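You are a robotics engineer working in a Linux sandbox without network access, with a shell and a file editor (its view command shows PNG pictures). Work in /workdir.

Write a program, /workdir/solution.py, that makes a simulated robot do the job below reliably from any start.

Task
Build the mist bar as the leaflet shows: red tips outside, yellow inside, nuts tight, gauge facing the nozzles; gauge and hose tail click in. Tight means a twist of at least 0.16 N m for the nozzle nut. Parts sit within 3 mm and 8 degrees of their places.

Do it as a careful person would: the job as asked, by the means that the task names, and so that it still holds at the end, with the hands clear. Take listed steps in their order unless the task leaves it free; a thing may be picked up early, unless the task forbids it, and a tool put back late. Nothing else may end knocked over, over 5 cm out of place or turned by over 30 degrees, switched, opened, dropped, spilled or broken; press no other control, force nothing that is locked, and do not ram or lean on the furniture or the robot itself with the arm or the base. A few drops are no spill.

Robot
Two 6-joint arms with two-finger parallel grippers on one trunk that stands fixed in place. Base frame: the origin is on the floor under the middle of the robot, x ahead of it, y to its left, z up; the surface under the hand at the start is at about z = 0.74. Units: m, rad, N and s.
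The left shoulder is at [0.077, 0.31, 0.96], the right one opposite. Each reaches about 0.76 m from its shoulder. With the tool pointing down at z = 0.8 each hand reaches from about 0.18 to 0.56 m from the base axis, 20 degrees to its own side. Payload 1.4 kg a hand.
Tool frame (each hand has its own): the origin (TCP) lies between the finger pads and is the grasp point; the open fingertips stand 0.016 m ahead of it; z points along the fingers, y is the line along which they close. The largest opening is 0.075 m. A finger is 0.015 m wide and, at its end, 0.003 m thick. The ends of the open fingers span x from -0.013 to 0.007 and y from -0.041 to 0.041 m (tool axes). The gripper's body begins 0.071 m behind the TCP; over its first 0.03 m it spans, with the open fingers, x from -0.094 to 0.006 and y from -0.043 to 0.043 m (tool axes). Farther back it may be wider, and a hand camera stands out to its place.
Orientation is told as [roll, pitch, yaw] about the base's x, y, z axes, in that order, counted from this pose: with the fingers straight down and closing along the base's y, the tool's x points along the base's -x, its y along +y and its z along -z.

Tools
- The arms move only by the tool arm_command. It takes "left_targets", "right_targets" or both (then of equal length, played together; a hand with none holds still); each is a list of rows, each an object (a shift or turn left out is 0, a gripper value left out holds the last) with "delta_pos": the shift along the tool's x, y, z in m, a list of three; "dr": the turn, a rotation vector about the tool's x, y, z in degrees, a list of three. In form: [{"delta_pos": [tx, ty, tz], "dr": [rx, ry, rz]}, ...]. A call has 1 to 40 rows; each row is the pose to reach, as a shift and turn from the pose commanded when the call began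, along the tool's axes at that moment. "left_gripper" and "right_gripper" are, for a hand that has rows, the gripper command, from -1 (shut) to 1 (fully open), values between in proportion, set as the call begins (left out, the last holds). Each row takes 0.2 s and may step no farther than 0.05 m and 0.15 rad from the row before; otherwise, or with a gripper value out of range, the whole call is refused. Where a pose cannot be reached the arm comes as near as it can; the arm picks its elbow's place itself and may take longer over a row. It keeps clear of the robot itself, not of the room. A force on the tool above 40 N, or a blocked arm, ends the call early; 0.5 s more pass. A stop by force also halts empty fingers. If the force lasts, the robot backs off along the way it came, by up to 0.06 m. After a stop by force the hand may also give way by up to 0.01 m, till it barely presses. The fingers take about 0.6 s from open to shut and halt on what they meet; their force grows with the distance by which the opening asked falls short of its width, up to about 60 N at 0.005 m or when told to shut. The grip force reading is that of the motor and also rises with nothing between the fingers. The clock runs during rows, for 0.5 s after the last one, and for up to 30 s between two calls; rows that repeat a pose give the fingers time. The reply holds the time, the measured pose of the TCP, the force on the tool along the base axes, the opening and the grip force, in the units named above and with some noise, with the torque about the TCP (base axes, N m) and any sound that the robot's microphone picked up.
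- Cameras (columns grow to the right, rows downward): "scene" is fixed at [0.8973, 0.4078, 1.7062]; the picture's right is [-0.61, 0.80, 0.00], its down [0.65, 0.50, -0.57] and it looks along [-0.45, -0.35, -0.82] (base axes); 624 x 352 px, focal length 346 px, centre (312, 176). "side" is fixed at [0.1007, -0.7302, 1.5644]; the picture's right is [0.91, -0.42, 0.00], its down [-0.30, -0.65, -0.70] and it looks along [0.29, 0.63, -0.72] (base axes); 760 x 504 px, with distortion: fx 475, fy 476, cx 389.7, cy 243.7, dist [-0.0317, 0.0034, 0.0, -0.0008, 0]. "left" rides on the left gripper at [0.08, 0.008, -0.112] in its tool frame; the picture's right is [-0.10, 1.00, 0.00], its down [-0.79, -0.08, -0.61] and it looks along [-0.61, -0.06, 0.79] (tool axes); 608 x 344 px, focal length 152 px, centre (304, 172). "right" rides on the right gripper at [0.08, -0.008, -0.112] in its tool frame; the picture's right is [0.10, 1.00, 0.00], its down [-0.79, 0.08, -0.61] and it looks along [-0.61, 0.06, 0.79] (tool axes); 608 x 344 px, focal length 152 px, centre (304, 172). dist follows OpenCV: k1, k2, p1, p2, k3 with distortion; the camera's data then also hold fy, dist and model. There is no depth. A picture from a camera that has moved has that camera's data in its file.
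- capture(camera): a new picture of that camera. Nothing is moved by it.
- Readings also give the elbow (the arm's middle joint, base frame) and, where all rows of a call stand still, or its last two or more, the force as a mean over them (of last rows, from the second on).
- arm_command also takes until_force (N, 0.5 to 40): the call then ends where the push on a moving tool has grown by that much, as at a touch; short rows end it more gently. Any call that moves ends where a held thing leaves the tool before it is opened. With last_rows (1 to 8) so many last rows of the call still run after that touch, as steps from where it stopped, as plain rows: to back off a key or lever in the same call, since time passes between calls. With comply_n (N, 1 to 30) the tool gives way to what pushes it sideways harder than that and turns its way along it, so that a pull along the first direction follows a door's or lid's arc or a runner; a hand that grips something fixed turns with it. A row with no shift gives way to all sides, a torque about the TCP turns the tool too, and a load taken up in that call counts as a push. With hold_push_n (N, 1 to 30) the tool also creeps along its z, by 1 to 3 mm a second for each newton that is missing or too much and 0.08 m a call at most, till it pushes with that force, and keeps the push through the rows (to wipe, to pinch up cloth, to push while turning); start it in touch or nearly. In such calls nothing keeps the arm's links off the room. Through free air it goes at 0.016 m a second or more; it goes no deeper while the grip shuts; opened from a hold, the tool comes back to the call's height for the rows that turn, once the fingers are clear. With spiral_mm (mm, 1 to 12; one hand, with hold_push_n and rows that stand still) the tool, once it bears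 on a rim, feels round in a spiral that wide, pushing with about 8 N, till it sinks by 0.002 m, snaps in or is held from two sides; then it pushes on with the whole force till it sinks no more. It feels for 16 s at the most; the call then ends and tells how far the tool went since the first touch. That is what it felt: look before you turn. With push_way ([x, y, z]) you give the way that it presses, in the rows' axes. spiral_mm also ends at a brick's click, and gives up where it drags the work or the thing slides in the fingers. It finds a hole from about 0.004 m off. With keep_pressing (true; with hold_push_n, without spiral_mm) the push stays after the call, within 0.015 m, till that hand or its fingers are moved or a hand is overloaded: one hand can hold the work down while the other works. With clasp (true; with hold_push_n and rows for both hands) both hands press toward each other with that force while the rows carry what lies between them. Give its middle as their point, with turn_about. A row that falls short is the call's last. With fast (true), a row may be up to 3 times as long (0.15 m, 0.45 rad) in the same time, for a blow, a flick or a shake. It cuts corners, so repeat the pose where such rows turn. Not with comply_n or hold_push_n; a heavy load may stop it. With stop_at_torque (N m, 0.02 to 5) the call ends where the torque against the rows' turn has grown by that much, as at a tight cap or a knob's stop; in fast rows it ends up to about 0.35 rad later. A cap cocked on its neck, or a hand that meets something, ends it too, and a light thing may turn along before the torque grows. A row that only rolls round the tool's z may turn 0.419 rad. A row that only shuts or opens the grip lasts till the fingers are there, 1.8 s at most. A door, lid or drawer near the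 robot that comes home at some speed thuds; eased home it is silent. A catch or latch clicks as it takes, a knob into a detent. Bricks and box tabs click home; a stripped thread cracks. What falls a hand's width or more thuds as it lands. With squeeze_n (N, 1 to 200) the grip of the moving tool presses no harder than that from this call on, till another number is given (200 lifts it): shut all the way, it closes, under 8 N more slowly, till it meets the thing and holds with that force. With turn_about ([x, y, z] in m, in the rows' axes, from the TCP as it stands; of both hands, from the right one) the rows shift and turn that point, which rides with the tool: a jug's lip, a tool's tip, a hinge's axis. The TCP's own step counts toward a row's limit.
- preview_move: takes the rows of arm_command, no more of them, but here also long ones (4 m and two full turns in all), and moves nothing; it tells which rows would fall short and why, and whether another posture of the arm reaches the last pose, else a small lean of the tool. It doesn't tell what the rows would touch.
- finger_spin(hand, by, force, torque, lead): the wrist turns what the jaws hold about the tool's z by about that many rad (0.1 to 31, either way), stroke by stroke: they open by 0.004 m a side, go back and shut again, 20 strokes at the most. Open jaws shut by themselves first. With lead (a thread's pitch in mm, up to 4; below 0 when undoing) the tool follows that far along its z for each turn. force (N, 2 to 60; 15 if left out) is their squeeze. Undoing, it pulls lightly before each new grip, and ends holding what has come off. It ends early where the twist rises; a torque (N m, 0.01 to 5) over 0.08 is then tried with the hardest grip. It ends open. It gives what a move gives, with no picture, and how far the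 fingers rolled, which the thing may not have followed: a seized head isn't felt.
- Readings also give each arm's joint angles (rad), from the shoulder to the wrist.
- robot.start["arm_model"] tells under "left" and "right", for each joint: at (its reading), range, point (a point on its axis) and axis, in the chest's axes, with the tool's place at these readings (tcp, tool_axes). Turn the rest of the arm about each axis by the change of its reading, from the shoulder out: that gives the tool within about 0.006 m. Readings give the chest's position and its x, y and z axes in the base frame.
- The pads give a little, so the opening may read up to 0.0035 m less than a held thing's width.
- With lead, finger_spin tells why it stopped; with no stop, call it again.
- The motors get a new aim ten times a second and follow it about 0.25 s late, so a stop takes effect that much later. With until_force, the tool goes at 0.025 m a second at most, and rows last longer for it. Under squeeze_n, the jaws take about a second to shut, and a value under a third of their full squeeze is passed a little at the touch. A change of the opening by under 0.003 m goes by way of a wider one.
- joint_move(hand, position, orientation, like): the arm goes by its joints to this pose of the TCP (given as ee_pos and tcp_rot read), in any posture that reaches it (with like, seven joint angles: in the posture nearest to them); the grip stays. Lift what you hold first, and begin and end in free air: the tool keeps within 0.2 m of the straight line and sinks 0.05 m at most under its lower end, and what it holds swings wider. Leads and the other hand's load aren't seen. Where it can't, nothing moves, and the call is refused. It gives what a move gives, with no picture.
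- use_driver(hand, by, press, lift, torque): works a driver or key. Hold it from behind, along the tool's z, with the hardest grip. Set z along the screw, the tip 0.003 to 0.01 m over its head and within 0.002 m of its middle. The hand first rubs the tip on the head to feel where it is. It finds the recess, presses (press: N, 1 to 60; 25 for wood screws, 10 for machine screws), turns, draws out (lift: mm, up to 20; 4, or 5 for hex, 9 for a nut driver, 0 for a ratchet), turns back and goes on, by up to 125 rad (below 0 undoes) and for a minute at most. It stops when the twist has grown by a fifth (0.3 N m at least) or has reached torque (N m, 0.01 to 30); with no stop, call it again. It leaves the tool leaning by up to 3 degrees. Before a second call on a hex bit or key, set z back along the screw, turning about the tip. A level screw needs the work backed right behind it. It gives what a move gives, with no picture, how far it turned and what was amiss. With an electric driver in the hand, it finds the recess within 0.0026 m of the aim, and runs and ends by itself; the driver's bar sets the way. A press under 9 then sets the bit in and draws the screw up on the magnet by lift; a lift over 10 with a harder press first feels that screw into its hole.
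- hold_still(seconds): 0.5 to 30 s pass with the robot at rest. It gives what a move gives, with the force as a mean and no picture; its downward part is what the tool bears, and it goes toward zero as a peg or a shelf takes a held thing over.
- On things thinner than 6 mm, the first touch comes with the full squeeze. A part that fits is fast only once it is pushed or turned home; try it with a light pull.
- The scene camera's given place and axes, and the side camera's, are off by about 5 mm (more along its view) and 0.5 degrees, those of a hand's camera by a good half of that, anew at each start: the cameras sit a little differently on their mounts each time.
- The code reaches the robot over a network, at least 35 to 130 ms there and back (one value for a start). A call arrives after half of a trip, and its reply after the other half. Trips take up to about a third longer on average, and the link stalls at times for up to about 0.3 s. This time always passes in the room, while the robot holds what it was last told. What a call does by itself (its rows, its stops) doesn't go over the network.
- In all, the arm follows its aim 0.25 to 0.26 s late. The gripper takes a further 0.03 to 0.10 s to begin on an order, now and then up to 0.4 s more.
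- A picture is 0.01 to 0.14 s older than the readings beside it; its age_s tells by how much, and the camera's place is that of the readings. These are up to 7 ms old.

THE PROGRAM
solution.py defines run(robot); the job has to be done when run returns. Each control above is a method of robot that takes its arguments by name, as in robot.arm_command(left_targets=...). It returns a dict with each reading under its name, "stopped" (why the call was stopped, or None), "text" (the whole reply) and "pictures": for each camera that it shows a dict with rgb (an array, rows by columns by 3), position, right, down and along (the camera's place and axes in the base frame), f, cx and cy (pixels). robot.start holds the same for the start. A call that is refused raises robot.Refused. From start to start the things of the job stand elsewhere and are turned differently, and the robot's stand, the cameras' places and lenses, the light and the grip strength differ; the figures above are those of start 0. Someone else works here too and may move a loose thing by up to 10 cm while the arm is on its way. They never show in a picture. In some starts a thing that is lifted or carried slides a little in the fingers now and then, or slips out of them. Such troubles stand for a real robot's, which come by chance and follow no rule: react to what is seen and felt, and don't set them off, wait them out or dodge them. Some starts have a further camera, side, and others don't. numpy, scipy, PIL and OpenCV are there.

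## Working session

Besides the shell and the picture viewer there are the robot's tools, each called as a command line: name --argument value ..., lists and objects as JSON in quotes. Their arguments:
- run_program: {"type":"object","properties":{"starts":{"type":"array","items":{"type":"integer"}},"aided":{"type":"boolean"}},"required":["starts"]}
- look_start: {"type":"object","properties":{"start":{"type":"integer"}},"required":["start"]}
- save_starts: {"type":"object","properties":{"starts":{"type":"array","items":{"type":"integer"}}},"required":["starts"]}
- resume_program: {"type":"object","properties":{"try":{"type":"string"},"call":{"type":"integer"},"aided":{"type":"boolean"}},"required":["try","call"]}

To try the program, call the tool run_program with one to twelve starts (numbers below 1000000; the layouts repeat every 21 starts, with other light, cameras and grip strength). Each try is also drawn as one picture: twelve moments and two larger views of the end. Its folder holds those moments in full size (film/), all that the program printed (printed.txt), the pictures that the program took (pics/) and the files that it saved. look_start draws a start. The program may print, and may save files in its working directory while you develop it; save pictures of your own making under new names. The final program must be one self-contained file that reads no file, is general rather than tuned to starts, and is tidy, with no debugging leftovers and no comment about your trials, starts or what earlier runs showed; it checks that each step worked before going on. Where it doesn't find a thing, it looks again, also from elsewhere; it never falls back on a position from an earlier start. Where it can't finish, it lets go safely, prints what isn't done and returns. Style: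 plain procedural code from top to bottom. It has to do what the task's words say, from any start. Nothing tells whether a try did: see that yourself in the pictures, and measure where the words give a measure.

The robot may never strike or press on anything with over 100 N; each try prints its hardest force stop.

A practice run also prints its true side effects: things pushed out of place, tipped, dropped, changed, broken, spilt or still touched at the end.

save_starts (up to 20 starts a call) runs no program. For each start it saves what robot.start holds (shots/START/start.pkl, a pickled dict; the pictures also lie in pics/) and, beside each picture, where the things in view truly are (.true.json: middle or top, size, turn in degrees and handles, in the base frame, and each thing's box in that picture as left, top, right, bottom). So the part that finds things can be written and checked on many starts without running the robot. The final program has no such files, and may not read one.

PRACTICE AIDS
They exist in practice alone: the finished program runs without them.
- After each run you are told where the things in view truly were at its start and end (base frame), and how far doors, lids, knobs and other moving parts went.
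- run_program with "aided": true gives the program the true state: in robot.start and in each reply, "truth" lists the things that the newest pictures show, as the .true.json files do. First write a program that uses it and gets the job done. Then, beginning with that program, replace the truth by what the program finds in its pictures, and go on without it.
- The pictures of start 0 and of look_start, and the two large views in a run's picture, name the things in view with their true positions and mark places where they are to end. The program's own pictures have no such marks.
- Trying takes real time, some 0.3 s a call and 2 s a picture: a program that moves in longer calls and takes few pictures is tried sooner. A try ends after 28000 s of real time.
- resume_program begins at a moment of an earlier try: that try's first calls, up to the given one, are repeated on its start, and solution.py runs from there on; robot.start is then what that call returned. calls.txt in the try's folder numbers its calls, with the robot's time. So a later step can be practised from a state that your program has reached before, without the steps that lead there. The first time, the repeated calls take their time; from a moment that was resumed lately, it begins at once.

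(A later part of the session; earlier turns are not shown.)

```bash
cd /workdir; cat src/g_plan.py
```

```text
# ---------------------------------------------------------------- looking closely

WATCH = ([(swing, .27, .22, .08) for swing in (.7, .25, -.25, -.75)]
         + [(swing, .45, .19, .38) for swing in (-.7, -.3, .1, .55)])


def viewpoints(w, hand, target, heights, backs):
    """Reachable tool poses that show a point clear of the fingers, and the camera's places."""
    turned, tilt, height, back, aside = (axis.ravel() for axis in np.meshgrid(
        np.arange(-1.25, 1.3, .25), np.arange(.05, 1.1, .2), heights, backs, (-.07, 0, .07)))
    heading = bearing(hand, target) + turned
    poses = (frame(target) @ turn("z", heading) @ pinch(np.c_[-back, aside, height], 0, tilt))
    cameras = poses @ w.arm[hand].mount
    x, y, z = apply_all(inv(cameras), target[None])[:, 0].T
    good = ((leeway(w, hand, poses) > .11) & (np.abs(x) < 1.1 * z)
            & (y > -.85 * z) & (y < -.25 * z))
    if w.arm[hand].part:
        good &= np.abs(x) > .3 * z
    return poses[good], cameras[good, :3, 3]


def look_from_best(w, hand, poses, worth, search=False):
    """Takes a picture from the worthiest of the poses that has room."""
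    solids, shape = obstacles(w), hand_shape(w, hand, w.arm[hand].gap)
    for some in np.array_split(poses[np.argsort(-worth)], len(poses) // 40 + 1):
        roomy = some[clearance(some, shape, solids) > .02]
        if len(roomy):
            travel(w, hand, roomy[0])
            break
    return look(w, hand, search)


def study_manifold(w, hand, count):
    """Calibrates an arm by looking at the manifold in postures that differ widely."""
    views = []
    for _ in range(count):
        target = apply(manifold_pose(w.x), [0, 0, .05])
        poses, eyes = viewpoints(w, hand, target, (.08, .13), (0, .05, .1))
        q = joints_for(w, hand, poses) * [2, 1, 1, 1, 1, .5]
        novelty = np.min([norm(q - v.q * [2, 1, 1, 1, 1, .5]) for v in views or [w.arm[hand]]], 0)
        views.append(look_from_best(w, hand, poses, novelty - 8 * norm(eyes - target), True))
    return views


def survey(w):
    """Looks over the whole table with all cameras and finds what is on it."""
    views = []
    for hand in HANDS:
        for swing, *posture in WATCH:
            travel(w, hand, watch_pose(hand, swing + .2 * np.sin(2 * w.surveys), *posture), .01)
            views.append(capture(w, hand))
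        calibrate_fingers(w, views[-len(WATCH):])
        park(w, hand)
    views += [capture(w, camera) for camera in w.fixed]
    w.surveys += 1
    for view in views:
        calibrate(Record(x=w.x, P=w.P.copy(), fitted=w.fitted), view, True)
    for view in sorted(views, key=lambda view: -view.clarity):
        calibrate(w, view, True)
    if all(view.manifold is None for view in views):
        return
    wanted = [kind for step, (kind, _) in enumerate(STEPS) if step not in w.fitted]
    for closer in (True, False):
        for view in views:
            view.pose = camera_pose(w.x, view)
        find_furniture(w, views)
        find_parts(w, views, wanted)
        note_parts(w)  #D
        if not closer or w.calibrated and len(w.parts) == len(wanted):
            break
        for hand in HANDS[::-1]:
            views += study_manifold(w, hand, 3 if w.calibrated else 7)
        w.calibrated = True


def dial_side(views, T):
    """Positive if the gauge at T shows its dial toward its -y, negative if toward its +y."""
    steps = np.stack(np.meshgrid(*[np.linspace(-.019, .019, 39)] * 2), -1)
    evidence = 0
    for view in views:
        eye = apply(inv(T), view.pose[:3, 3]) - [0, 0, .054]
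        facing = -eye[1] / norm(eye)
        face = apply(T, steps @ [[1, 0, 0], [0, 0, 1]] + [0, -.011 * np.sign(facing), .054])
        usable = in_sight(view, face) & (norm(steps) < .017)
        if abs(facing) > .35 and usable.sum() > 500:
            light = np.log(sample(view.tones, pixels(view, apply(inv(view.pose), face)))[..., 0] + 8)
            ink = (cv2.morphologyEx(light, cv2.MORPH_BLACKHAT, np.ones((9, 9))))[usable]
            log("   dial", view.index, round(facing, 2), np.percentile(ink, [50, 90, 98]).round(3))  #D
            evidence += facing * np.clip(np.percentile(ink, 98) / .15 - 1, -1, 1)
    return evidence


def refine(w, part, views, sigma, widths):
    """Fits a part afresh near where it is believed to be; False if it is seen to be gone."""
    for view in views:
        view.pose = camera_pose(w.x, view)
    spec, others = KINDS[part.kind], screens(w, views, mark(part), part)
    wobble = .001 if part.upright else 25 * sigma
    if part.upright:
        yaw = np.arctan2(part.T[1, 0], part.T[0, 0])
        part.T = frame(mark(part)) @ turn("z", yaw) @ up(-spec.mark)
    doubt = doubt_at(inv(part.T) @ frame(mark(part)), [sigma] * 3, wobble, wobble, 25 * sigma)
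    found = fit(views, spec.body, part.T, doubt, widths, others)
    share = overlap(views[-1:], part.kind, found.T, others)
    log("   refine", part.kind, "%.2f %.2f" % (found.score, share), ((found.T - part.T)[:3, 3] * 1e3).round(1))  #D
    there = share + found.score > .5
    if there:
        part.T = found.T
    return there or hidden(w, part, views[-1].pose[:3, 3])


def hidden(w, part, eyes):
    """From which of the places something else hides a part."""
    sights = (eyes - mark(part)).reshape(-1, 3)
    return (entry(obstacles(w, part), mark(part), sights) < 1).any(0).reshape(eyes.shape[:-1])


def look_at(w, hand, part, views):
    """Adds a close view of a part, from a side that the views so far lack."""
    gauge = part.kind == "gauge"
    target = apply(part.T, [0, 0, .04]) if gauge else mark(part)
    poses, eyes = viewpoints(w, hand, target, (.045, .07, .1), (-.02, .02, .06, .11, .16))
    reach = norm(eyes - target)
    way = (eyes - target) / reach[:, None]
    worth = -6 * np.maximum(reach, .13) + .6 * np.minimum(way[:, 2], .65) - hidden(w, part, eyes)
    worth -= .1 * norm(joints_for(w, hand, poses) - w.arm[hand].q)
    before = np.array([view.pose[:3, 3] for view in views] or [BASE[hand] + [0, 0, .2]]) - target
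    worth += np.minimum(norm(way[:, None] - before / norm(before)[:, None]).min(1), .8 if views else .4)
    worth += gauge * np.minimum(np.abs(way @ part.T[:3, 1]), .65) * 2
    views.append(look_from_best(w, hand, poses, worth))
    for view in views:
        view.pose = camera_pose(w.x, view)


def inspect(w, hand, part):
    """Measures a part from close by, from two or more sides; False if it is not there."""
    views = []
    look_at(w, hand, part, views)
    while len(views) < 5:
        look_at(w, hand, part, views)
        found = locate(w, part.kind, views, mark(part), part)
        log("   locate", part.kind, "%.2f %.2f %.2f" % (found.merit, found.score, found.overlap), round(np.degrees(lean(found.T))), versus(w, found))  #D
        if found.overlap > .35:
            part.T, part.upright, part.views = found.T, found.upright, views
            side = dial_side(views, part.T) if part.kind == "gauge" else 1
            part.T = part.T @ turn("z", np.pi * (side < 0))
            if found.merit > 1.3 - .1 * len(views) and (abs(side) > .2 or len(views) == 5):
                return True
        elif len(views) > 2:
            break
    return False


# ---------------------------------------------------------------- planning grasps

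TILTS = np.radians(np.r_[-120:-60:10, -65:40:5, 40:80:2, 80:100:5, 100:160:8])
AWKWARD = (np.maximum(TILTS - .35, 0) / .55) ** 2 + (np.minimum(TILTS - .2, 0) / .7) ** 2


def grasps(kind, slant=0):
    """Tool poses in a part's frame, by side and tilt.

    Slanted grasps hold less well, but lift the camera off the table and so reach farther.
    For that the gauge is instead taken by its near edge, or across the corners of its rim."""
    if kind == "gauge" and slant:
        edge = pinch([-.014, 0, .002], slant / 2, TILTS)
        across = turn("x", 1.5 * slant) @ pinch([0, 0, 0], .4 * np.sign(slant) + slant / 4, TILTS)
        return up(.054) @ turn("z", np.arange(4)[:, None] * np.pi / 2) @ np.array([edge, across] * 2)
    sides = np.linspace(0, 2 * np.pi, 4 if kind == "gauge" else 36, endpoint=False)
    by_flange = ("tip" in kind) & (np.abs(TILTS - .33) > 1.6)
    return (up(np.where(by_flange, .0052, KINDS[kind].hold)) @ pinch([0, 0, 0], sides[:, None], TILTS)
            @ up(-.0015 * bool(slant)) @ turn("z", slant))


def width_of(kind, grasp):
    """How wide a part is between the fingers of the tool at the poses grasp in its frame."""
    if kind == "gauge":
        flat = np.abs(grasp[..., 1, 1])
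        return .0216 * flat + .049 * (flat < .7) * norm(grasp[..., ::2, 1])
    return np.where((grasp @ up(PINCH))[..., 2, 3] < .009, .017, KINDS[kind].width)[()]


def opening_for(kind, width):
    return np.minimum(width + (.028 if kind == "gauge" else .016), .075).round(3)


def off_surface(poses, level, gap):
    """The poses, raised as far as keeps the open fingertips above a level."""
    lowest = apply_all(poses, np.vstack([finger(side, gap)[:4] for side in (-1, 1)]))[..., 2].min(-1)
    return up(np.maximum(level + .0005 - lowest, 0)) @ poses


def level_under(w, kind, T):
    """The height of the surface under a part, corrected by where the part is seen to rest."""
    level = surface(w, apply(T, [0, 0, KINDS[kind].hold]))
    return level + np.clip(underside(kind, T) - level, -.002, .004)


def effort(w, hand, poses, gap, solids):
    """A cost for each tool pose: low with room and reach to spare, inf without."""
    q, above = joints_for(w, hand, poses), up(.035) @ poses
    slack = np.minimum(leeway(w, hand, poses), leeway(w, hand, above))
    shape, cost = hand_shape(w, hand, gap, load=False), np.full(slack.shape, np.inf)
    ok = (slack > .015) & (apply_all(poses, shape[-1:, :3])[..., 0, 2] > TABLE)
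    tips, body = shape[shape[:, 2] > -.01], shape[shape[:, 2] <= -.01]
    near = clearance(poses[ok], tips, solids)
    room = clearance(np.stack([poses[ok], above[ok]]), body, solids).min(0)
    cost[ok] = np.where((room > 0) & (near > -.003), 3 * np.exp(-near / .002) + 3 * np.exp(-room / .005)
                        + 2 * np.exp(-slack[ok] / .15) + .2 * (q[ok][:, 4:] ** 2).sum(1), np.inf)
    return cost


def efforts(w, part, T, slant=0):
    """The cost of each grasp of a part at the pose T, by hand, side and tilt."""
    options, solids = grasps(part.kind, slant), obstacles(w, part)
    gaps = opening_for(part.kind, width_of(part.kind, options))
    poses, cost = T @ options, np.full((2,) + options.shape[:2], np.inf)
    for (i, hand), gap in itertools.product(enumerate(HANDS), np.unique(gaps)):
        lifted = off_surface(poses, level_under(w, part.kind, T), gap)
        lift, askew = (lifted - poses)[..., 2, 3], poses[..., 2, 1] ** 2
        some = (lift < .008) & (askew < .25) & (gaps == gap)
        cost[i, some] = (400 * lift + 20 * askew)[some] + effort(w, hand, lifted[some], gap, solids)
    return cost


def first_efforts(w, part):
    """The cost of each grasp of a part where it is, and the slant that goes with it."""
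    slants, tables = np.array([0, -.02, .02, -.12, .12, -.22, .22, -.35, .35]), []
    for slant in slants:
        poses, cost = part.T @ grasps(part.kind, slant), efforts(w, part, part.T, slant)
        for i, hand in enumerate(HANDS):
            cost[i] += 2 * hidden(w, part, (poses @ w.arm[hand].mount)[..., :3, 3]) + .7 * (hand != w.busy)
        for trouble in troubles(w, part):
            unlike = norm(norm(poses[..., :3, :3] - trouble.T[:3, :3]))
            cost[HANDS.index(trouble.hand)] += 1.5 * np.exp(-(unlike / .5) ** 2)
        tables.append(cost + 2 * bool(slant) + 6 * abs(slant))
        if tables[0].min() < 4:
            break
    return np.min(tables, 0), slants[np.argmin(tables, 0)]


def free_spots(w, part):
    """Open places on the table or a board that are handy for one arm or for both."""
    room, points = w.table, GRID + [0, 0, .012]
    for solid in obstacles(w, part):
        if any(np.allclose(solid.T, board.T) for board in w.boards):
            edge = (np.abs(apply(inv(solid.T), points)) - solid.half)[..., :2].max(-1)
            room = np.minimum(room, 2 * np.abs(edge))
        else:
            low = solid.T[2, 3] < TABLE + .015 and not solid.colour
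            room = np.minimum(room, distance(solid, points) * (1.6 if low else 1))
    room = np.where(room > .045, np.minimum(room, .08), -np.inf) - .03 * norm(GRID - mark(part))
    left, right = (norm((GRID - BASE[hand])[..., :2]) for hand in HANDS)
    return [GRID[cell] for reach, count in ((left, 2), (right, 2), (np.maximum(left, right), 4),
                                            (np.minimum(left, right) - .2, 2))
            for cell in peaks(room - .3 * np.abs(reach - .4), .07, -1, count)]


def route(w, part, last):
    """The first leg of the easiest way to a goal: a hand, its grasp, and a stopover if any.

    last is the cost of each grasp at the goal."""
    first, slants = first_efforts(w, part)
    if not np.isfinite(first).any():
        return None
    stops, tables = [part.T, None], [first, np.broadcast_to(last, first.shape)]
    gauge, yaws = part.kind == "gauge", np.arange(12) * np.pi / 6
    standing = [(yaw, 0) for yaw in (yaws if gauge else [0])]
    toll = 7 if gauge else 4
    for ways, enough in (([], toll + 2), (standing, 2 * toll + 7),
                         ([(yaw, KINDS[part.kind].lying) for yaw in yaws], np.inf)):
        for spot, way in itertools.product(free_spots(w, part) if ways else [], ways):
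            stops.append(resting(w, part.kind, spot, *way))
            tables.append(efforts(w, part, stops[-1]) + toll / 2)
        costs = np.array([t if gauge else t.min(1, keepdims=True) for t in tables])
        legs = np.array([(c + costs).min((1, 2, 3)) for c in costs])
        rest = np.where(np.arange(len(stops)) == 1, 0, np.inf)
        for _ in range(3):
            rest[2:] = (legs + rest).min(1)[2:]
        if (legs[0] + rest).min() < first.min() + enough:
            stop = np.argmin(legs[0] + rest)
            best = np.unravel_index(np.argmin(first + costs[stop]), first.shape)
            log("   route", part.kind, HANDS[best[0]], "tilt", round(np.degrees(TILTS[best[2]])), "cost %.1f %.1f" % (first[best], (legs[0] + rest).min()), "slant", slants[best], "side", best[1], "" if stop == 1 else "VIA %s %d" % (stops[stop][:3, 3].round(3), np.degrees(lean(stops[stop]))))  #D
            return Record(hand=HANDS[best[0]], grasp=grasps(part.kind, slants[best])[best[1:]],
                          stop=stops[stop], shaky=gauge and slants[best] != 0)
    return None


def in_the_way(w, part, seat):
    """A loose part that had better be moved before this one is taken to its seat, or None."""
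    others = [p for p in w.parts if p is not part and len(troubles(w, p)) < 2]
    for other in others:
        if norm(mark(other) - (manifold_pose(w.x) @ seat)[:3, 3]) < .035:
            return other
    least, blocker = first_efforts(w, part)[0].min() - 3, None
    for other in others if least > 3 else []:
        if norm(mark(other) - mark(part)) < .22:
            rest = Record(**{**vars(w), "parts": [p for p in w.parts if p is not other]})
            cost = first_efforts(rest, part)[0].min()
            if cost < least:
                least, blocker = cost, other
    if blocker: log("   BLOCKER", blocker.kind, mark(blocker), least)  #D
    return blocker
```

```bash
cd /workdir; cat src/h_hand.py
```

```text
# ---------------------------------------------------------------- handling parts

SQUEEZE = 50
FAR = .58                                           # m from a shoulder, where grasps grow scarce
DRAG = .04                                          # m, a stroke that slides a far part nearer
NOTCH = .061                                        # rad, a step of a stroke at a nut
FREE_TURN = 17                                      # rad that a nut runs freely at least
FIRM_TWIST = .27                                    # N m, well beyond what counts as tight


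def in_fingers(kind, grasp):
    """Where a part comes to sit when the fingers shut on it: centred, and square to them."""
    askew, hold, turned = np.angle(complex(*grasp[1, :2]) ** 4) / 4, KINDS[kind].hold, np.eye(3)
    if kind != "gauge" or abs(askew) < .3:
        grasp = grasp @ turn("z", askew * (kind == "gauge"))
        square = grasp[:3, :2] @ grasp[1, :2]
        turned = Rotation.align_vectors([[0, 1, 0]], [square / norm(square)])[0].as_matrix()
    return frame(apply(grasp, [0, 0, hold]) * [1, 0, 1], turned @ grasp[:3, :3]) @ up(-hold)


def holds(w, hand):
    arm = w.arm[hand]
    return arm.part is not None and arm.gap > .003


def let_go(w, hand, opening):
    """Eases the arm, opens the fingers and draws them straight up."""
    arm = w.arm[hand]
    command(w, hand, list(np.linspace(arm.aim, arm.q, 4)[1:]))
    ease(w, hand, opening)
    arm.part = None
    rise(w, hand, .035, step=.006)


def close_on(w, hand, part, width):
    """Shuts the fingers softly, and squeezes only if the part then sits well between them."""
    arm = w.arm[hand]
    grip(w, hand, width + .004, 4, squeeze_n=6)
    for _ in range(4):
        before = arm.gap
        if not width + .001 < grip(w, hand, 0, 4) < before - .001:
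            break
    log("   gap", arm.gap, round(width, 4), (apply(inv(part.T) @ tool(w, hand), [0, 0, PINCH]) * 1e3).round(1))  #D
    held = in_fingers(part.kind, inv(tool(w, hand)) @ part.T)
    arm.part, part.grasp, part.taken = part, held, held
    if abs(arm.gap - width) > .004:
        return False
    if width < .02 and len(troubles(w, part)) < 2:
        regard(w, hand)
        if norm(((part.grasp - held) @ up(KINDS[part.kind].hold))[:3, 3]) > .003:
            return False
    return abs(grip(w, hand, 0, 4, squeeze_n=SQUEEZE) - width) < .0025


def approach(w, hand, part, pose, opening=None):
    """Brings the tool down to a pose in a part's frame, by sight; False if it gets not there."""
    arm, gap, nudges = w.arm[hand], opening or w.arm[hand].gap, 0
    goal = off_surface(part.T @ pose, level_under(w, part.kind, part.T), gap)
    shape = hand_shape(w, hand, gap)
    lowest = apply(goal, shape[shape[:, 2] > 0, :3])[:, 2].min()
    top = corners(placed(part.T, KINDS[part.kind].body))[:, 2].max()
    travel(w, hand, up(max(top + .008 - lowest, 0)) @ goal, opening)
    view = look(w, hand)
    there = refine(w, part, part.views + [view], .004, (3, 1.8, 1))
    for attempt in range(6):
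        there = there and not arm.adrift and refine(w, part, [view], .001, (2.5, 1.5, .8))
        goal = off_surface(part.T @ pose, level_under(w, part.kind, part.T), gap)
        miss = ((goal - tool(w, hand)) @ up(PINCH))[:3, 3]
        log("   take", attempt, (miss * 1e3).round(1), versus(w, part))  #D
        if not there or norm(miss) < .001 * 1.7 ** nudges or attempt == 5:
            break
        if norm(miss) < .007:
            nudge(w, hand, [0, 0, PINCH], apply(goal, [0, 0, PINCH]))
            nudges += 1
        else:
            follow(w, hand, vertical(w, hand, goal, -miss[2], .001, .004), exact=True)
        view = look(w, hand)
    return there and norm(miss * [1, 1, .5]) < .004


def take(w, hand, part, grasp):
    """Grips a part and lifts it; False if that fails."""
    width = width_of(part.kind, grasp)
    part.opening = opening_for(part.kind, width)
    if approach(w, hand, part, grasp, part.opening) and close_on(w, hand, part, width):
        w.parts = [p for p in w.parts if p is not part]
    else:
        w.arm[hand].part = None
        grip(w, hand, part.opening)
    rise(w, hand, .025, step=.007)
    return holds(w, hand)


def regard(w, hand, search=False):
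    """Takes a picture and measures in it how the held part sits in the fingers."""
    part, view = w.arm[hand].part, look(w, hand, search)
    views, T = [within(view, view.bare)], tool(w, hand)
    others = screens(w, views, apply(T, [0, 0, .03]))
    sight = inv(part.taken) @ up(PINCH) @ turn("y", -.58)
    firm, slid = (fit(views, KINDS[part.kind].body, T @ part.taken,
                      doubt_at(sight, move, .0005, move / 2, .01, swing, .01), widths, others)
                  for move, swing, widths in ((.0014, .012, (3, 1.8, 1, .7)), (.003, .15, (4, 3, 1.8, 1, .7))))
    log("   held %.2f %.2f %.2f" % (firm.score, slid.score, overlap(views, part.kind, firm.T, others)), *[(unshift(inv(T @ part.taken @ sight) @ f.T @ sight) * 1e3).round(1)[[0, 1, 2, 4]] for f in (firm, slid)], w.arm[hand].gap, "SLID" * int(slid.score > firm.score + .1), versus(w, part, firm.T))  #D
    part.grasp = inv(T) @ firm.T
    if slid.score > firm.score + .1:
        part.grasp = part.taken = inv(T) @ slid.T
    return view


def bring(w, hand, places, height):
    """Carries the held part to a height over the handiest of the places; returns its index."""
    part = w.arm[hand].part
    poses = places @ inv(part.grasp)
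    levels = np.array([surface(w, point) for point in places[:, :3, 3]])
    cost = effort(w, hand, off_surface(poses, levels, part.opening), part.opening, obstacles(w))
    cost += 20 * poses[:, 2, 1] ** 2 + 2 * (1 - places[:, 2, 2]) + norm((poses - tool(w, hand))[:, :3, 3])
    best = np.argmin(cost)
    log("   bring cost %.1f" % cost[best])  #D
    for _ in range(3 if np.isfinite(cost[best]) else 0):
        if holds(w, hand) and travel(w, hand, up(height) @ poses[best]) and holds(w, hand):
            return best
    return None


def spins(kind):
    """The turns about its own axis that make no difference to a part."""
    return turn("z", np.arange(1 if kind == "gauge" else 48) * np.pi / 24)


def set_down(w, hand, places):
    """Puts the held part down at one of the places; False if it cannot be brought there."""
    part = w.arm[hand].part
    if bring(w, hand, places, .02) is None:
        return False
    regard(w, hand)
    best, height = bring(w, hand, places, .012), .012
    if best is None:
        return False
    part.T, part.upright = places[best], lean(places[best]) < .1
    goal = part.T @ inv(part.grasp)
    for aim in np.arange(-.003, -.014, -.002):
        moved = follow(w, hand, vertical(w, hand, goal, height, aim, .0025))
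        height = (tool(w, hand) - goal)[2, 3]
        log("   lower", round(aim * 1e3, 1), round(height * 1e3, 1))  #D
        if not moved or height > aim + .003:
            break
    let_go(w, hand, part.opening)
    w.parts.append(part)
    log("   set down", versus(w, part))  #D
    return True


def put_aside(w, hand, shun=(9, 9, 9)):
    """Frees a hand: what it holds goes to an open place away from shun, standing if it can."""
    part, spots = w.arm[hand].part, free_spots(w, w.arm[hand].part)
    ways = list(itertools.product(np.arange(8) * np.pi / 4, (0, KINDS[part.kind].lying)))
    for apart in (.23, .1, 0):
        places = [resting(w, part.kind, spot, *way) @ spins(part.kind)[::3] for way in ways
                  for spot in spots if norm(spot - shun) > apart]
        if holds(w, hand) and places and set_down(w, hand, np.vstack(places)):
            return
    log("   LOST", part.kind, w.arm[hand].gap)  #D
    let_go(w, hand, part.opening)


def push(w, hand, force):
    """Bears straight down on the held part, so that it may slide; returns how far it sank."""
    arm, T = w.arm[hand], tool(w, hand)
    arm.load = arm.aim - arm.q
    follow(w, hand, vertical(w, hand, T, 0, -.001, .002), exact=True,
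           load=pressing(hand, arm.q, arm.part.grasp[:3, 3], force))
    log("     push", force, ((tool(w, hand) - T)[:3, 3] * 1e3).round(1), w.heard)  #D
    return (T - tool(w, hand))[2, 3]


def foot_over(w, hand, seat):
    """Where the held part's foot is seen, from its seat; None if it is gone or has keeled over."""
    if w.arm[hand].gap < .89 * KINDS[w.arm[hand].part.kind].width:
        return None
    view = regard(w, hand, True)
    manifold = manifold_pose(w.x) if view.manifold is None else view.manifold
    return (tool(w, hand) @ w.arm[hand].part.grasp - manifold @ seat)[:3, 3]


def hover(w, hand, seat, aim):
    """Brings the held part's foot, upright, to a place just over its seat; False if it cannot."""
    arm, part = w.arm[hand], w.arm[hand].part
    for _ in range(5):
        held, port = tool(w, hand) @ part.grasp, manifold_pose(w.x) @ seat
        if arm.adrift or lean(held) > .07 or norm((held - port)[:2, 3] - aim[:2]) > .009:
            if bring(w, hand, port @ spins(part.kind), aim[2] + KINDS[part.kind].berth) is None:
                return False
        foot = foot_over(w, hand, seat)
        if foot is None:
            return False
        log("   dip aim", (aim * 1e3).round(1), "foot", (foot * 1e3).round(1), seated(w, part.kind, seat))  #D
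        held, miss = tool(w, hand) @ part.grasp, aim - foot
        if lean(held) < .07 and norm(miss[:2]) < .009:
            close = miss[2] > -.009
            nudge(w, hand, part.grasp[:3, 3], held[:3, 3] + miss * [1, 1, close])
            if close:
                return True
            rise(w, hand, miss[2] + .002, step=.003)
    return False


def outcomes(spec, feet, aimed):
    """For places where a dip may have ended, how well each fits entering and missing the port."""
    off, depth, to_go = norm(feet[:, :2]), min(spec.rims) - feet[:, 2], feet[:, 2] - spec.rest
    on_rim, at_rest = 1 / (1 + (np.array([depth, to_go]) / .0006) ** 4)
    fits, sunk = 1 / (1 + (off / spec.play) ** 6), ramp(depth, .0025, .004) * (to_go > -.002)
    stopped = on_rim + .05 * (depth < 0) + .1 * (off > .008) + 1e-4
    return np.array([(fits + .2 * (off < .007)) * (at_rest + .3 * sunk),
                     (1 - .7 * np.maximum(fits, aimed)) * stopped])


def feel_in(w, hand, seat):
    """Dips the held part at its port till it enters; False if it does not.

    One camera leaves the part's place uncertain, most of all along the line of sight.  A
    cloud of possible errors is weighed by how deep each dip went, and tells where to dip next."""
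    arm, part, random = w.arm[hand], w.arm[hand].part, np.random.default_rng(0)
    spec, top = KINDS[part.kind], max(KINDS[part.kind].rims) + .003
    regard(w, hand)
    if bring(w, hand, manifold_pose(w.x) @ seat @ spins(part.kind), top + spec.berth) is None:
        return False
    sight = tool(w, hand)[:3, :3] @ (part.grasp - arm.mount)[:3, 3]
    depth = np.hypot(.0011, 1.2 * norm((part.grasp - part.taken)[:3, 3]))
    errors = random.standard_t(4, (1000, 5)) @ np.vstack(
        [depth * sight / norm(sight), .0008 * sight / norm(sight) * [1, 1, 0], .0004 * np.eye(3)])
    close = np.exp(-(norm(errors[:, None, :2] - errors[:, :2]) / spec.play) ** 2)
    weights = missed = np.ones(len(errors))
    for _ in range(12):
        likeliest = np.argmax(close @ missed)
        if not hover(w, hand, seat, np.r_[-errors[likeliest, :2], top]):
            break
        slope = tool(w, hand)[2, :3] @ jacobian(hand, arm.q)[:3, 1]
        inch(w, hand, -.006 / slope * np.eye(6)[1])
        if len(spec.rims) > 1:
            follow(w, hand, vertical(w, hand, tool(w, hand), 0, -np.ptp(spec.rims), .002))
        for force in (2, 3.5):
            push(w, hand, force)
        foot = foot_over(w, hand, seat)
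        if foot is None:
            break
        entered, missed = weights * outcomes(spec, foot + errors, close[likeliest])
        weights = entered + missed
        log("       foot", _, (foot * 1e3).round(1), "in %.2f" % (entered.sum() / weights.sum()), seated(w, part.kind, seat))  #D
        if entered.sum() > .85 * weights.sum():
            return True
        rise(w, hand, max(top + .001 - foot[2], .003), step=.003)
    rise(w, hand, .03)
    return False


def press_home(w, hand):
    """Pushes the held part down, harder and harder, until it clicks."""
    force = 3
    for _ in range(20):
        if "snap" in w.heard or force > 20 or w.arm[hand].adrift:
            break
        if push(w, hand, force) < .001:
            force += 3
    return "snap" in w.heard


def seen_seated(w, hand, kind, seat):
    """Views from two sides or more that show a part at its seat; none if it is not there."""
    part, views = Record(kind=kind), [look(w, hand, True)]
    for _ in range(3):
        part.T = manifold_pose(w.x) @ seat
        look_at(w, hand, part, views)
        port = manifold_pose(w.x) @ seat
        for view in views:
            if view.manifold is not None:
                view.pose = manifold_pose(w.x) @ view.on_manifold
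        others = screens(w, views, mark(part))
        found = fit(views, KINDS[kind].body, port, spread(.002, .002, .003, .08, .08, .1), (3, 1.8, .8), others)
        off, share = unshift(inv(port) @ found.T), overlap(views, kind, found.T, others)
        log("   seated? %.2f %.2f" % (found.score, share), (off * 1e3).round(1), seated(w, kind, seat))  #D
        middle = apply(found.T, [0, 0, KINDS[kind].mark])
        sights = np.array([view.pose[:3, 3] for view in views]) - middle
        across = np.cross(middle - apply(port, [0, 0, KINDS[kind].mark]), sights)
        if (share + found.score > .75 and (norm(across) / norm(sights)).max() < .0014 + .0004 * len(views)
                and norm(off[3:]) < .07 * len(views)):
            return views
    return []


def widest_stroke(w, seat):
    """The hand and the tool poses for the longest clockwise stroke at a nut."""
    point, best = apply(manifold_pose(w.x) @ seat, [0, 0, .016]), (-np.inf, None, None)
    solids = [s for s in obstacles(w) if norm((s.T[:3, 3] - point)[:2]) > .002]
    for hand, tilt in itertools.product(HANDS, np.radians(np.arange(10, 71, 5))):
        poses = pinch(point, bearing(hand, point) - NOTCH * np.arange(-20, 21), tilt) @ up(.004)
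        good = effort(w, hand, poses, opening_for("nut", .028), solids) < 3.2
        for usable, group in itertools.groupby(range(len(poses)), good.__getitem__):
            arc = poses[list(group)]
            worth = len(arc) / 2 - 7 * abs(tilt - .35) - norm(point - BASE[hand]) + (hand == w.busy)
            if usable and len(arc) > 4 and worth > best[0]:
                best = worth, hand, arc
    if best[1]: log("   stroke", best[1], len(best[2]), round(180 - np.degrees(lean(best[2][0]))))  #D
    return best[1:]


def stroke(w, hand, path, twists):
    """Grips a nut and turns it along a path, warily near its end; True once it is tight.

    twists gathers the torque readings; their median is the joints' own friction."""
    arm, strain, rest = w.arm[hand], np.zeros(1), path[1:]
    ease(w, hand, 0, squeeze_n=.8 * SQUEEZE)
    while rest and abs(arm.gap - .028) < .002 and not arm.adrift:
        count = 1 if strain[-1] > .1 else max(3, int((FREE_TURN - w.turned) / NOTCH))
        before, rows, rest = tool(w, hand), rest[:count], rest[count:]
        follow(w, hand, rows[::-2][::-1])
        w.turned -= unshift(tool(w, hand) @ inv(before))[5]
        twists.append(w.reply[hand + "_torque"][2])
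        strain = np.array(twists[-6:]) - np.median(twists + [.07] * 8)
        log("     twist", len(rest), twists[-1], arm.gap, w.reply[hand + "_ft_force"], w.heard)  #D
        if (strain[-1] > FIRM_TWIST or (strain > .17).sum() == 6) and not arm.adrift:
            return True
    return False


def tighten(w, seat):
    """Screws a nut down stroke by stroke, until it is home and has taken a firm twist."""
    twists, wide = [], opening_for("nut", .028)
    for _ in range(10):
        (hand, arc), planned = widest_stroke(w, seat), manifold_pose(w.x)
        if hand is None:
            break
        travel(w, hand, up(.035) @ arc[0], wide)
        if look(w, hand, True).manifold is None or np.abs(manifold_pose(w.x) - planned).max() > .02:
            study_manifold(w, hand, 1)
            continue
        arc = manifold_pose(w.x) @ inv(planned) @ arc
        approach = vertical(w, hand, arc[0], .035, .003, .006)
        for _ in range(4):
            path = within_limits(w, hand, up(.003 - min(w.turned, 19) * .00024) @ arc)
            follow(w, hand, approach + path[:1], exact=True)
            tight = stroke(w, hand, path, twists)
            log("   turned", round(np.degrees(w.turned)), tight)  #D
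            if tight or w.arm[hand].adrift or abs(w.arm[hand].gap - .028) > .002:
                break
            ease(w, hand, wide)
            approach = path[:0:-2]
        let_go(w, hand, wide)
        if tight and seen_seated(w, hand, "nut", seat):
            return True
    return False
```

```bash
cd /workdir; cat src/y_run.py src/z_debug.py
```

```text
# ---------------------------------------------------------------- the job

def begin(robot):
    """The program's picture of the world, before it has looked round."""
    w = Record(robot=robot, x=np.zeros(51), furniture=[], parts=[], troubles=[], fitted={},
               busy=None, heard="", turned=None, surveys=0, in_vain=0, calibrated=False,
               P=spread(ARM_DOUBT, ARM_DOUBT, CAMERA_DOUBT, CAMERA_DOUBT, PLACE_DOUBT),
               fixed=[c for c in ("scene", "side") if c in robot.start["pictures"]],
               arm={hand: Record(trail=np.array([-FRICTION, FRICTION + PLAY]), q=0, load=0,
                                 part=None, adrift=True) for hand in HANDS})
    w.x[SLOT["manifold"]] = -5                      # out of the way until it has been seen
    read(w, robot.start)
    for hand, arm in w.arm.items():
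        arm.aim = arm.q
        arm.mount = inv(arm.told) @ develop(hand, robot.start["pictures"][hand]).told
    return w


def candidates(w, step):
    """The loose parts that may go to a step's seat; left parts are best for left seats."""
    kind = STEPS[step][0]
    seats = sorted((s for s in range(len(STEPS)) if STEPS[s][0] == kind and s not in w.fitted),
                   key=lambda s: (manifold_pose(w.x) @ STEPS[s][1])[1, 3])
    parts = sorted((p for p in w.parts if p.kind == kind), key=lambda p: mark(p)[1])
    port = (manifold_pose(w.x) @ STEPS[step][1])[:2, 3]
    costs = [abs(i - seats.index(step)) + .6 * len(troubles(w, p))
             - 3.5 * (norm(mark(p)[:2] - port) < .03) for i, p in enumerate(parts)]
    return [parts[i] for i in np.argsort(costs)]


def pick_up(w, part, last=0):
    """Lifts a part and returns the hand; None if that fails or it had to go to a stopover."""
    seen_by, there = [], True
    while there:
        plan = route(w, part, last)
        hand = plan.hand if plan else min(HANDS, key=lambda h: stretch(h, part))
        if seen_by[-1:] == [hand] or len(seen_by) > 2:
            break
        seen_by.append(hand)
        there = inspect(w, hand, part)
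    if there and plan and take(w, hand, part, plan.grasp):
        if plan.shaky:
            put_aside(w, hand)
        elif plan.stop is None or not set_down(w, hand, plan.stop @ spins(part.kind)):
            return hand
        return None
    log("   NOT TAKEN" if there else "   GONE", part.kind, mark(part), plan is None)  #D
    w.troubles.append(Record(kind=part.kind, place=mark(part), hand=hand,
                             T=part.T @ plan.grasp if there and plan else part.T))
    if there and not plan and part.kind != "gauge" and stretch(hand, part) > FAR:
        draw_near(w, hand, part)
    elif not there or len(troubles(w, part)) % 3 == 0:
        survey(w)
    return None


def stretch(hand, part):
    return norm((mark(part) - BASE[hand])[:2])


def best_drag(w, hand, part):
    """A tool pose that has the held gauge's foot behind a part, and the way to drag it."""
    arm, here, best = w.arm[hand], mark(part), (np.inf, None, None)
    heading, tilt, roll = (axis.ravel() for axis in np.meshgrid(
        np.arange(-.9, 1, .15), np.radians(np.arange(50, 84, 2)), np.arange(-.8, .9, .2)))
    poses = pinch([0, 0, 0], bearing(hand, here) + heading, tilt) @ turn("z", roll)
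    held, body = poses @ arm.part.grasp, corners(placed(part.T, KINDS[part.kind].body))
    poses, axes = frame(-held[:, :3, 3]) @ poses, held[:, :3, 2]
    solids = [s for s in obstacles(w, part) if corners([s])[:, 2].max() > surface(w, here) + .002]
    for aside in (0, -.35, .35, -.7, .7):
        way = -turn("z", bearing(hand, here) + aside)[:3, 0]
        foot = np.r_[here[:2], level_under(w, part.kind, part.T)] + way * ((body - here) @ way - .011).min()
        starts = frame(foot) @ up(.001 + .0045 * norm(axes[:, :2])) @ poses
        room = min(distance(s, here + np.outer([.015, .03], way)).min() for s in solids)
        cost = (sum(effort(w, hand, frame(way * d) @ starts, arm.gap, obstacles(w, part)) for d in (0, DRAG))
                + (axes @ way / .12) ** 2 + 3 * norm(axes[:, :2]) ** 2 + 4 * abs(aside) + 9 * (room < .012))
        if cost.min() < best[0]:
            best = cost.min(), starts[cost.argmin()], way
            log("   drag", aside, round(cost.min(), 1), np.array([heading, tilt, roll, axes @ way])[:, cost.argmin()].round(2))  #D
    return best[1:]


def draw_near(w, hand, part):
    """Slides a part that is beyond the fingers' reach nearer, with the foot of the gauge."""
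    flat = np.full((2, 4, len(TILTS)), np.inf)
    flat[HANDS.index(hand)] = ((TILTS - 1.14) / .05) ** 2
    for _ in range(5):
        gauges = [p for p in w.parts if p.kind == "gauge"]
        if gauges and not holds(w, hand) and pick_up(w, gauges[0], flat) not in (None, hand):
            put_aside(w, w.busy)
    for _ in range(8):
        if not (holds(w, hand) and inspect(w, hand, part)
                and stretch(hand, part) > FAR and first_efforts(w, part)[0].min() > 4):
            break
        regard(w, hand)
        start, way = best_drag(w, hand, part)
        if start is None:
            break
        if approach(w, hand, part, inv(part.T) @ start):
            steps = np.r_[np.linspace(0, DRAG, 21)[1:], DRAG - .003]
            follow(w, hand, within_limits(w, hand, frame(np.outer(steps, way)) @ tool(w, hand)))
            log("   dragged", look(w, hand).index, versus(w, part))  #D
            part.T = frame(way * DRAG * .9) @ part.T
        rise(w, hand, .035, step=.005)
    if w.arm[hand].part:
        put_aside(w, hand, mark(part))


def tip_is_missing(w, step, views):
    """Whether the views show no tip in a nut; if so, the tip's step is to be done again."""
    for earlier, (kind, seat) in list(w.fitted.items()):
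        if "tip" in kind and seat[0, 3] == STEPS[step][1][0, 3]:
            top = placed(manifold_pose(w.x) @ seat, [rod(5, 13, 18, KINDS[kind].colour)])
            shown = np.concatenate([true_colours(view, top) for view in views])
            if len(shown) and shown.mean() < .15:
                log("   TIP MISSING", shown.mean())  #D
                del w.fitted[earlier]
                return True
    return False


def insert(w, step):
    """Makes one try at putting a step's part into its port, or brings it a leg nearer."""
    (kind, seat), parts = STEPS[step], candidates(w, step)
    if not parts:
        survey(w)
        w.in_vain += not candidates(w, step)
        return False
    part, home = parts[0], seat @ up(KINDS[kind].rest)
    if (norm(mark(part) - apply(manifold_pose(w.x) @ home, [0, 0, KINDS[kind].mark])) < .012
            and kind != "nut" and seen_seated(w, min(HANDS, key=lambda h: stretch(h, part)), kind, home)):
        return True
    blocker = in_the_way(w, part, seat)
    if blocker:
        if hand := pick_up(w, blocker):
            put_aside(w, hand, mark(part))
        return False
    hand = pick_up(w, part, efforts(w, part, manifold_pose(w.x) @ seat) + AWKWARD)
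    if hand is None:
        return False
    w.heard = ""
    entered = holds(w, hand) and feel_in(w, hand, seat)
    if holds(w, hand) and not entered:
        put_aside(w, hand)
        return False
    clicked = entered and kind in ("hose tail", "gauge") and press_home(w, hand)
    let_go(w, hand, part.opening)
    views = seen_seated(w, hand, kind, home)
    if clicked or views and not (kind == "nut" and tip_is_missing(w, step, views)):
        return True
    log("   NOT SEATED")  #D
    part.T, part.upright = manifold_pose(w.x) @ seat @ up(min(KINDS[kind].rims)), False
    if entered and inspect(w, hand, part):
        w.parts.append(part)
    else:
        survey(w)
    return False


def work_on(w, step):
    """Makes one try at a step of the leaflet, and notes it as fitted once that is checked."""
    kind, seat = STEPS[step]
    log("STEP", step, kind, "call", DBG.n); checkpoint(w)  #D
    if w.turned is None and insert(w, step):
        w.turned = 0
    if w.turned is not None and (kind != "nut" or tighten(w, seat)):
        w.fitted[step], w.turned = (kind, seat), None


def run(robot):
    robot = Spy(robot)  #D
    w, tries = begin(robot), [0] * len(STEPS)
    restore(w)  #D
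    for hand in HANDS:
        park(w, hand)
    while left := [step for step in range(len(STEPS)) if step not in w.fitted]:
        if tries[left[0]] == 14 or w.in_vain == 3:
            print("Not done:", ", ".join(STEPS[step][0] for step in left))
            break
        tries[left[0]] += 1
        work_on(w, left[0])
    for hand in HANDS:
        park(w, hand)


# ======================================================== debugging only
import pickle, time, traceback, sys, os, resource
np.set_printoptions(precision=4, suppress=True, linewidth=200)
DBG = Record(views=[], calls=[], follows=[], truth=[], clock=0., t0=time.time(), out=None, quiet=False, verbose=False, name='', tl=[], n=0, points={}, cap=3600, begun=0, progress=0, step=-1)
TRUE_NAMES = {'nozzle strainer': 'strainer', 'red spray tip': 'red tip', 'yellow spray tip': 'yellow tip', 'nozzle nut': 'nut', 'hose tail': 'hose tail', 'pressure gauge': 'gauge'}
HALF = {'strainer': .0155, 'red tip': .009, 'yellow tip': .009, 'nut': .011, 'hose tail': .028, 'gauge': .0395}

def log(*a):
    if DBG.quiet: return
    print('%4.0f' % DBG.clock, *a, file=DBG.out or sys.stdout, flush=True)

class Spy:
    def __init__(s, robot):
        s.robot = robot; s.start = robot.start; s.Refused = robot.Refused
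        if s.start.get('clock', 1) > 0:
            s.start = dict(robot.hold_still(seconds=.5)); s.start['pictures'] = {h: robot.capture(camera=h)['pictures'][h] for h in HANDS}
        DBG.truth = robot.start.get('truth') or []; DBG.out = open('out.txt', 'w'); DBG.t0 = time.time(); DBG.begun = DBG.progress = robot.start.get('clock', 0)
    def __getattr__(s, name):
        def call(**k):
            DBG.n += 1
            if DBG.clock - DBG.begun > DBG.cap or DBG.clock - DBG.progress > 700: raise TimeoutError
            r = getattr(s.robot, name)(**k)
            DBG.truth = r.get('truth') or DBG.truth; DBG.clock = r.get('clock', DBG.clock)
            return r
        return call

def note_call(w, hand, options):
    r = w.reply
    ex = {k: v for k, v in r.items() if not k.startswith(('left_', 'right_', 'chest', 'text', 'truth', 'pictures', 'clock', 'stop')) and 'allow a turn' not in k}
    if ex or r['stopped']: log('   !', hand, r['stopped'], ex, r[hand + '_ft_force'])
    DBG.calls.append(dict(hand=hand, aim=w.arm[hand].aim, q=w.arm[hand].q, clock=r['clock'], F=r[hand + '_ft_force'], M=r[hand + '_torque'], gap=w.arm[hand].gap))

def note_follow(w, hand, path, lead, way, learn):
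    DBG.follows.append(dict(hand=hand, path=np.array(path), lead=lead, way=way, learn=learn, q=w.arm[hand].q, clock=DBG.clock))

def note_view(w, view):
    view.index = len(DBG.views)
    d = {k: v for k, v in vars(view).items() if k not in ('rgb', 'tones', 'maps', 'free', 'bare')}
    os.makedirs('views', exist_ok=True); cv2.imwrite('views/%d.png' % view.index, view.rgb); del view.rgb
    d.update(file=os.path.abspath('views/%d.png' % view.index), free=np.packbits(view.free > .5), bare=np.packbits(view.bare > .5), truth=DBG.truth, clock=DBG.clock, x=w.x.copy(), P=w.P.astype(np.float32), name=sys._getframe(3).f_code.co_name if sys._getframe(2).f_code.co_name == 'look' else 'survey', fitted=dict(w.fitted), parts=[(p.kind, p.T) for p in w.parts], furniture=w.furniture)
    if view.camera in HANDS:
        a = w.arm[view.camera]; d.update(aim=a.aim, gap=a.gap, held=(a.part.kind, a.part.grasp) if a.part else None)
    DBG.views.append(d)

def checkpoint(w):
    if len(w.fitted) > DBG.step: DBG.step, DBG.progress = len(w.fitted), max(DBG.clock, DBG.begun)
    d = {k: v for k, v in vars(w).items() if k not in ('robot', 'reply')}
    d['parts'] = [Record(**{k: v for k, v in vars(p).items() if k != 'views'}) for p in w.parts]
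    DBG.points[DBG.n] = pickle.dumps(d)

def restore(w):
    import os
    if w.robot.start.get('clock', 1) > 0:
        run, n = open('/workdir/dev/resume.txt').read().split()
        vars(w).update(pickle.loads(pickle.load(open('/workdir/runs/%s/dbg.pkl' % run, 'rb'))['points'][int(n)]))
        for arm in w.arm.values(): arm.adrift = True
    DBG.w = w

def dump():
    pickle.dump(dict(views=DBG.views, calls=DBG.calls, follows=DBG.follows, points=DBG.points), open('dbg.pkl', 'wb'))
    print('sim %.0f s, real %.0f s, cpu %.0f s, %d views, %d MB' % (DBG.clock, time.time() - DBG.t0, time.process_time(), len(DBG.views), resource.getrusage(0).ru_maxrss / 1024))

def true_near(w, kind, point):
    m = [t for t in DBG.truth if 'manif' in t['name']]
    if m: DBG.man = m[0]
    m = getattr(DBG, 'man', None)
    T = [t for t in DBG.truth if TRUE_NAMES.get(t['name']) == kind]
    if not m or not T: return None
    off = np.r_[w.x[48:50] - m['centre'][:2], 0]
    t = min(T, key=lambda t: norm(t['centre'] + off - point))
    return dict(t, c=t['centre'] + off, rel=apply(inv(manifold_pose(w.x)), t['centre'] + off), m=m)

def versus(w, part, T=None):
    c = apply(part.T if T is None else T, [0, 0, HALF[part.kind]]); t = true_near(w, part.kind, c)
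    return 'err %s tilt %s yaw %s' % (((c - t['c']) * 1e3).round(1), t['tilt'], t['yaw']) if t else ''

def seated(w, kind, seat):
    c = apply(seat, [0, 0, HALF[kind]]); t = true_near(w, kind, apply(manifold_pose(w.x), c))
    return 'TRUE %s tilt %s yaw %s man %s %s' % (((t['rel'] - c) * 1e3).round(1), t['tilt'], t['yaw'], t['m']['centre'][:2], t['m']['yaw']) if t else ''

def note_parts(w):
    log('parts', len(w.parts), ' '.join('%s%.1f@%.3f,%.3f/%d' % (p.kind[0], p.merit, *mark(p)[:2], np.degrees(lean(p.T))) for p in w.parts))

def run(robot, job=run):
    try: job(robot)
    except TimeoutError: print('TIMEOUT')
    except Exception: traceback.print_exc(file=sys.stdout)
    print('fitted', len(DBG.w.fitted)); dump()
```

```bash
cd /workdir; grep -n "STEP 13" runs/030_start44/out.txt | head -20; tools/g 030_start44 1600 2200 "." "nudge|refine|dial" | head -120
```

```text
838:1804 STEP 13 gauge call 991
854:1841 STEP 13 gauge call 1003
902:1942 STEP 13 gauge call 1045
909:1967 STEP 13 gauge call 1049
916:1977 STEP 13 gauge call 1053
963:2063 STEP 13 gauge call 1093
970:2089 STEP 13 gauge call 1097
977:2127 STEP 13 gauge call 1101
1024:2226 STEP 13 gauge call 1141
1032:2264 STEP 13 gauge call 1145
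1039:2273 STEP 13 gauge call 1149
1086:2389 STEP 13 gauge call 1189
1094:2429 STEP 13 gauge call 1193
1101:2440 STEP 13 gauge call 1197
1610 seated? 0.69 0.85 [0.2 -0.5 0.1 -26.4 -2.9 0.1] TRUE [-0.1 -0.3 -0.] tilt 0 yaw 152.0
1610 stroke right 41 20
1628 twist 0 0.04 0.0281 [-1.1, -0.7, 1.3] 
1628 turned 139 False
1641 twist 0 0.05 0.0278 [-5.2, -3.9, -0.6] 
1641 turned 278 False
1653 twist 0 0.03 0.0274 [-7.5, -4.1, -1.2] 
1653 turned 418 False
1665 twist 0 0.05 0.0274 [-7.8, -5.3, 0.4] 
1665 turned 557 False
1671 stroke right 41 20
1689 twist 0 0.09 0.0274 [-5.0, -2.5, -0.1] 
1689 turned 696 False
1701 twist 0 0.07 0.0278 [-8.7, -4.1, 0.1] 
1701 turned 836 False
1714 twist 1 0.04 0.0281 [-6.7, -3.2, 0.1] 
1714 twist 0 0.03 0.0281 [-6.2, -2.8, 0.0] 
1714 turned 975 False
1723 twist 37 0.09 0.0281 [3.4, 1.0, 2.0] 
1724 twist 34 0.09 0.0281 [3.6, 0.6, 3.0] 
1725 twist 31 0.06 0.0281 [0.0, -0.7, 2.7] 
1726 twist 28 0.11 0.0281 [-0.2, -0.4, -0.1] 
1727 twist 25 0.08 0.0281 [1.7, 1.4, -0.3] 
1728 twist 22 0.08 0.0281 [-0.9, -0.5, 0.9] 
1729 twist 19 0.12 0.0281 [1.3, 0.4, -0.3] 
1730 twist 16 0.15 0.0281 [-1.3, -0.2, -0.6] 
1731 twist 13 0.24 0.0281 [-4.7, -2.9, -0.6] 
1732 twist 12 0.3 0.0281 [-6.1, -3.6, 0.3] 
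1732 twist 11 0.32 0.0281 [-2.3, -2.1, -0.4] 
1733 twist 10 0.31 0.0281 [2.2, -0.5, 0.1] 
1734 twist 9 0.37 0.0281 [-6.7, -4.8, 0.0] 
1734 turned 1081 True
1745 seated? 0.58 0.82 [-0. -0.7 0.7 -11.3 4.8 -0.] TRUE [-0.1 -0.2 -0.] tilt 0 yaw 152.0
1745 STEP 12 hose tail call 952
1745 route hose tail right tilt 35 cost 0.0 0.4 slant 0.0 side 1 
1757 locate hose tail 1.53 0.65 0.89 1 err [2.7 -0.9 2.] tilt 0 yaw 22.0
1757 route hose tail right tilt 35 cost 0.0 0.4 slant 0.0 side 0 
1762 take 0 [2.7 -1.2 -45.5] err [2.2 -1.7 1.1] tilt 0 yaw 22.0
1766 take 1 [0.1 0.3 -1.3] err [1.9 -0.9 -0.6] tilt 0 yaw 22.0
1768 take 2 [0.6 -0.1 2.3] err [2.3 -0.5 0.4] tilt 0 yaw 22.0
1773 take 3 [1.1 -0.2 0.9] err [2.7 -0.5 0.4] tilt 0 yaw 22.0
1777 gap 0.0233 0.0225 [-1.2 0.8 25.8]
1779 held 0.69 0.71 0.86 [-0.8 0.1 0.1 2.2] [-0.7 0.2 0.4 18.] 0.0226 err [2.9 -0.6 1.6] tilt 1 yaw 23.0
1779 bring cost 0.3
1784 held 0.71 0.66 0.84 [-1.1 0.1 -0.1 -0.5] [-1.1 0.1 -0.1 108.9] 0.0226 err [1.9 -0.9 0.6] tilt 1 yaw 34.0
1784 dip aim [-0.1 0. 17.] foot [-3. -0.6 16.4] TRUE [-0.4 -4.3 16.] tilt 1 yaw 34.0
1790 push 2 [0.8 0.6 -1.3] 
1791 push 3.5 [0.8 0.2 -7.8] 
1791 held 0.69 0.61 0.86 [-1. 0.2 0.1 -1.8] [-0.3 0. 0.2 197.7] 0.0226 err [1.1 -0.4 0.2] tilt 0 yaw 34.0
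1791 foot 0 [0.7 -0.3 5.7] in 1.00 TRUE [-0.2 -0.3 5.] tilt 0 yaw 34.0
1793 push 3 [0.8 -0. -3.9] 
1794 ! right None {'heard': 'snap'} [-3.2, -0.5, 2.2]
1794 push 3 [0.5 0.4 -0.7] snap
1804 seated? 0.65 0.88 [0.6 -0. 1.1 -3. -10.4 0.1] TRUE [-0.1 -0.4 -0.] tilt 0 yaw 34.0
1804 STEP 13 gauge call 991
1804 route gauge left tilt 35 cost 2.3 3.7 slant 0.0 side 0 
1824 locate gauge 1.44 0.74 0.70 0 err [-1.6 0.8 2.2] tilt 0 yaw 103.0
1824 route gauge left tilt -15 cost 1.6 3.8 slant 0.0 side 2 
1835 take 0 [-4.6 0.1 -33.7] err [1.6 -0. 1.2] tilt 0 yaw 103.0
1838 take 1 [0.4 -0.3 0.1] err [-118.4 80. 37.2] tilt 90 yaw -22.0
1841 NOT TAKEN gauge [0.5751 0.3998 0.7667] False
1841 STEP 13 gauge call 1003
1841 route gauge left tilt 20 cost 0.0 8.4 slant 0.0 side 3 VIA [0.432 0.446 0.74] 0
1862 locate gauge 0.16 0.16 0.00 1 err [-117. 81.5 37.3] tilt 90 yaw -22.0
1867 locate gauge 0.18 0.18 0.00 1 err [-115.3 80.1 35.] tilt 90 yaw -22.0
1867 GONE gauge [0.5751 0.3998 0.7667] False
1902 fingers left 0.96 [-0.1 -0.1]
1938 fingers right 0.96 [0.1 0.]
1942 furniture 1 2 13
1942 parts 1 g1.2@0.688,0.300/88
1942 STEP 13 gauge call 1045
1967 locate gauge 1.43 0.70 0.78 90 err [0.6 0.6 3.3] tilt 90 yaw -22.0
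1967 NOT TAKEN gauge [0.6847 0.2997 0.7543] True
1967 STEP 13 gauge call 1049
1977 locate gauge 1.49 0.73 0.80 88 err [4.2 1.2 1.9] tilt 90 yaw -22.0
1977 NOT TAKEN gauge [0.6884 0.3003 0.7523] True
1977 STEP 13 gauge call 1053
1988 locate gauge 1.47 0.73 0.79 90 err [1.4 0.7 2.9] tilt 90 yaw -22.0
1988 NOT TAKEN gauge [0.6854 0.2998 0.7538] True
2023 fingers left 0.96 [-0.1 0.]
2059 fingers right 0.96 [0.1 0.]
2063 furniture 1 2 13
2063 parts 1 g1.2@0.686,0.300/89
2063 STEP 13 gauge call 1093
2089 locate gauge 1.31 0.61 0.75 89 err [2.4 0.8 3.2] tilt 90 yaw -22.0
2089 NOT TAKEN gauge [0.6863 0.2997 0.754] True
2089 STEP 13 gauge call 1097
2127 locate gauge 1.31 0.59 0.75 91 err [2.5 -0.2 2.4] tilt 90 yaw -22.0
2127 NOT TAKEN gauge [0.6852 0.2992 0.7536] True
2127 STEP 13 gauge call 1101
2137 locate gauge 1.23 0.58 0.70 92 err [3.2 0.1 3.8] tilt 90 yaw -22.0
2137 NOT TAKEN gauge [0.6872 0.2989 0.7554] True
2187 fingers left 0.96 [0. 0.]
```

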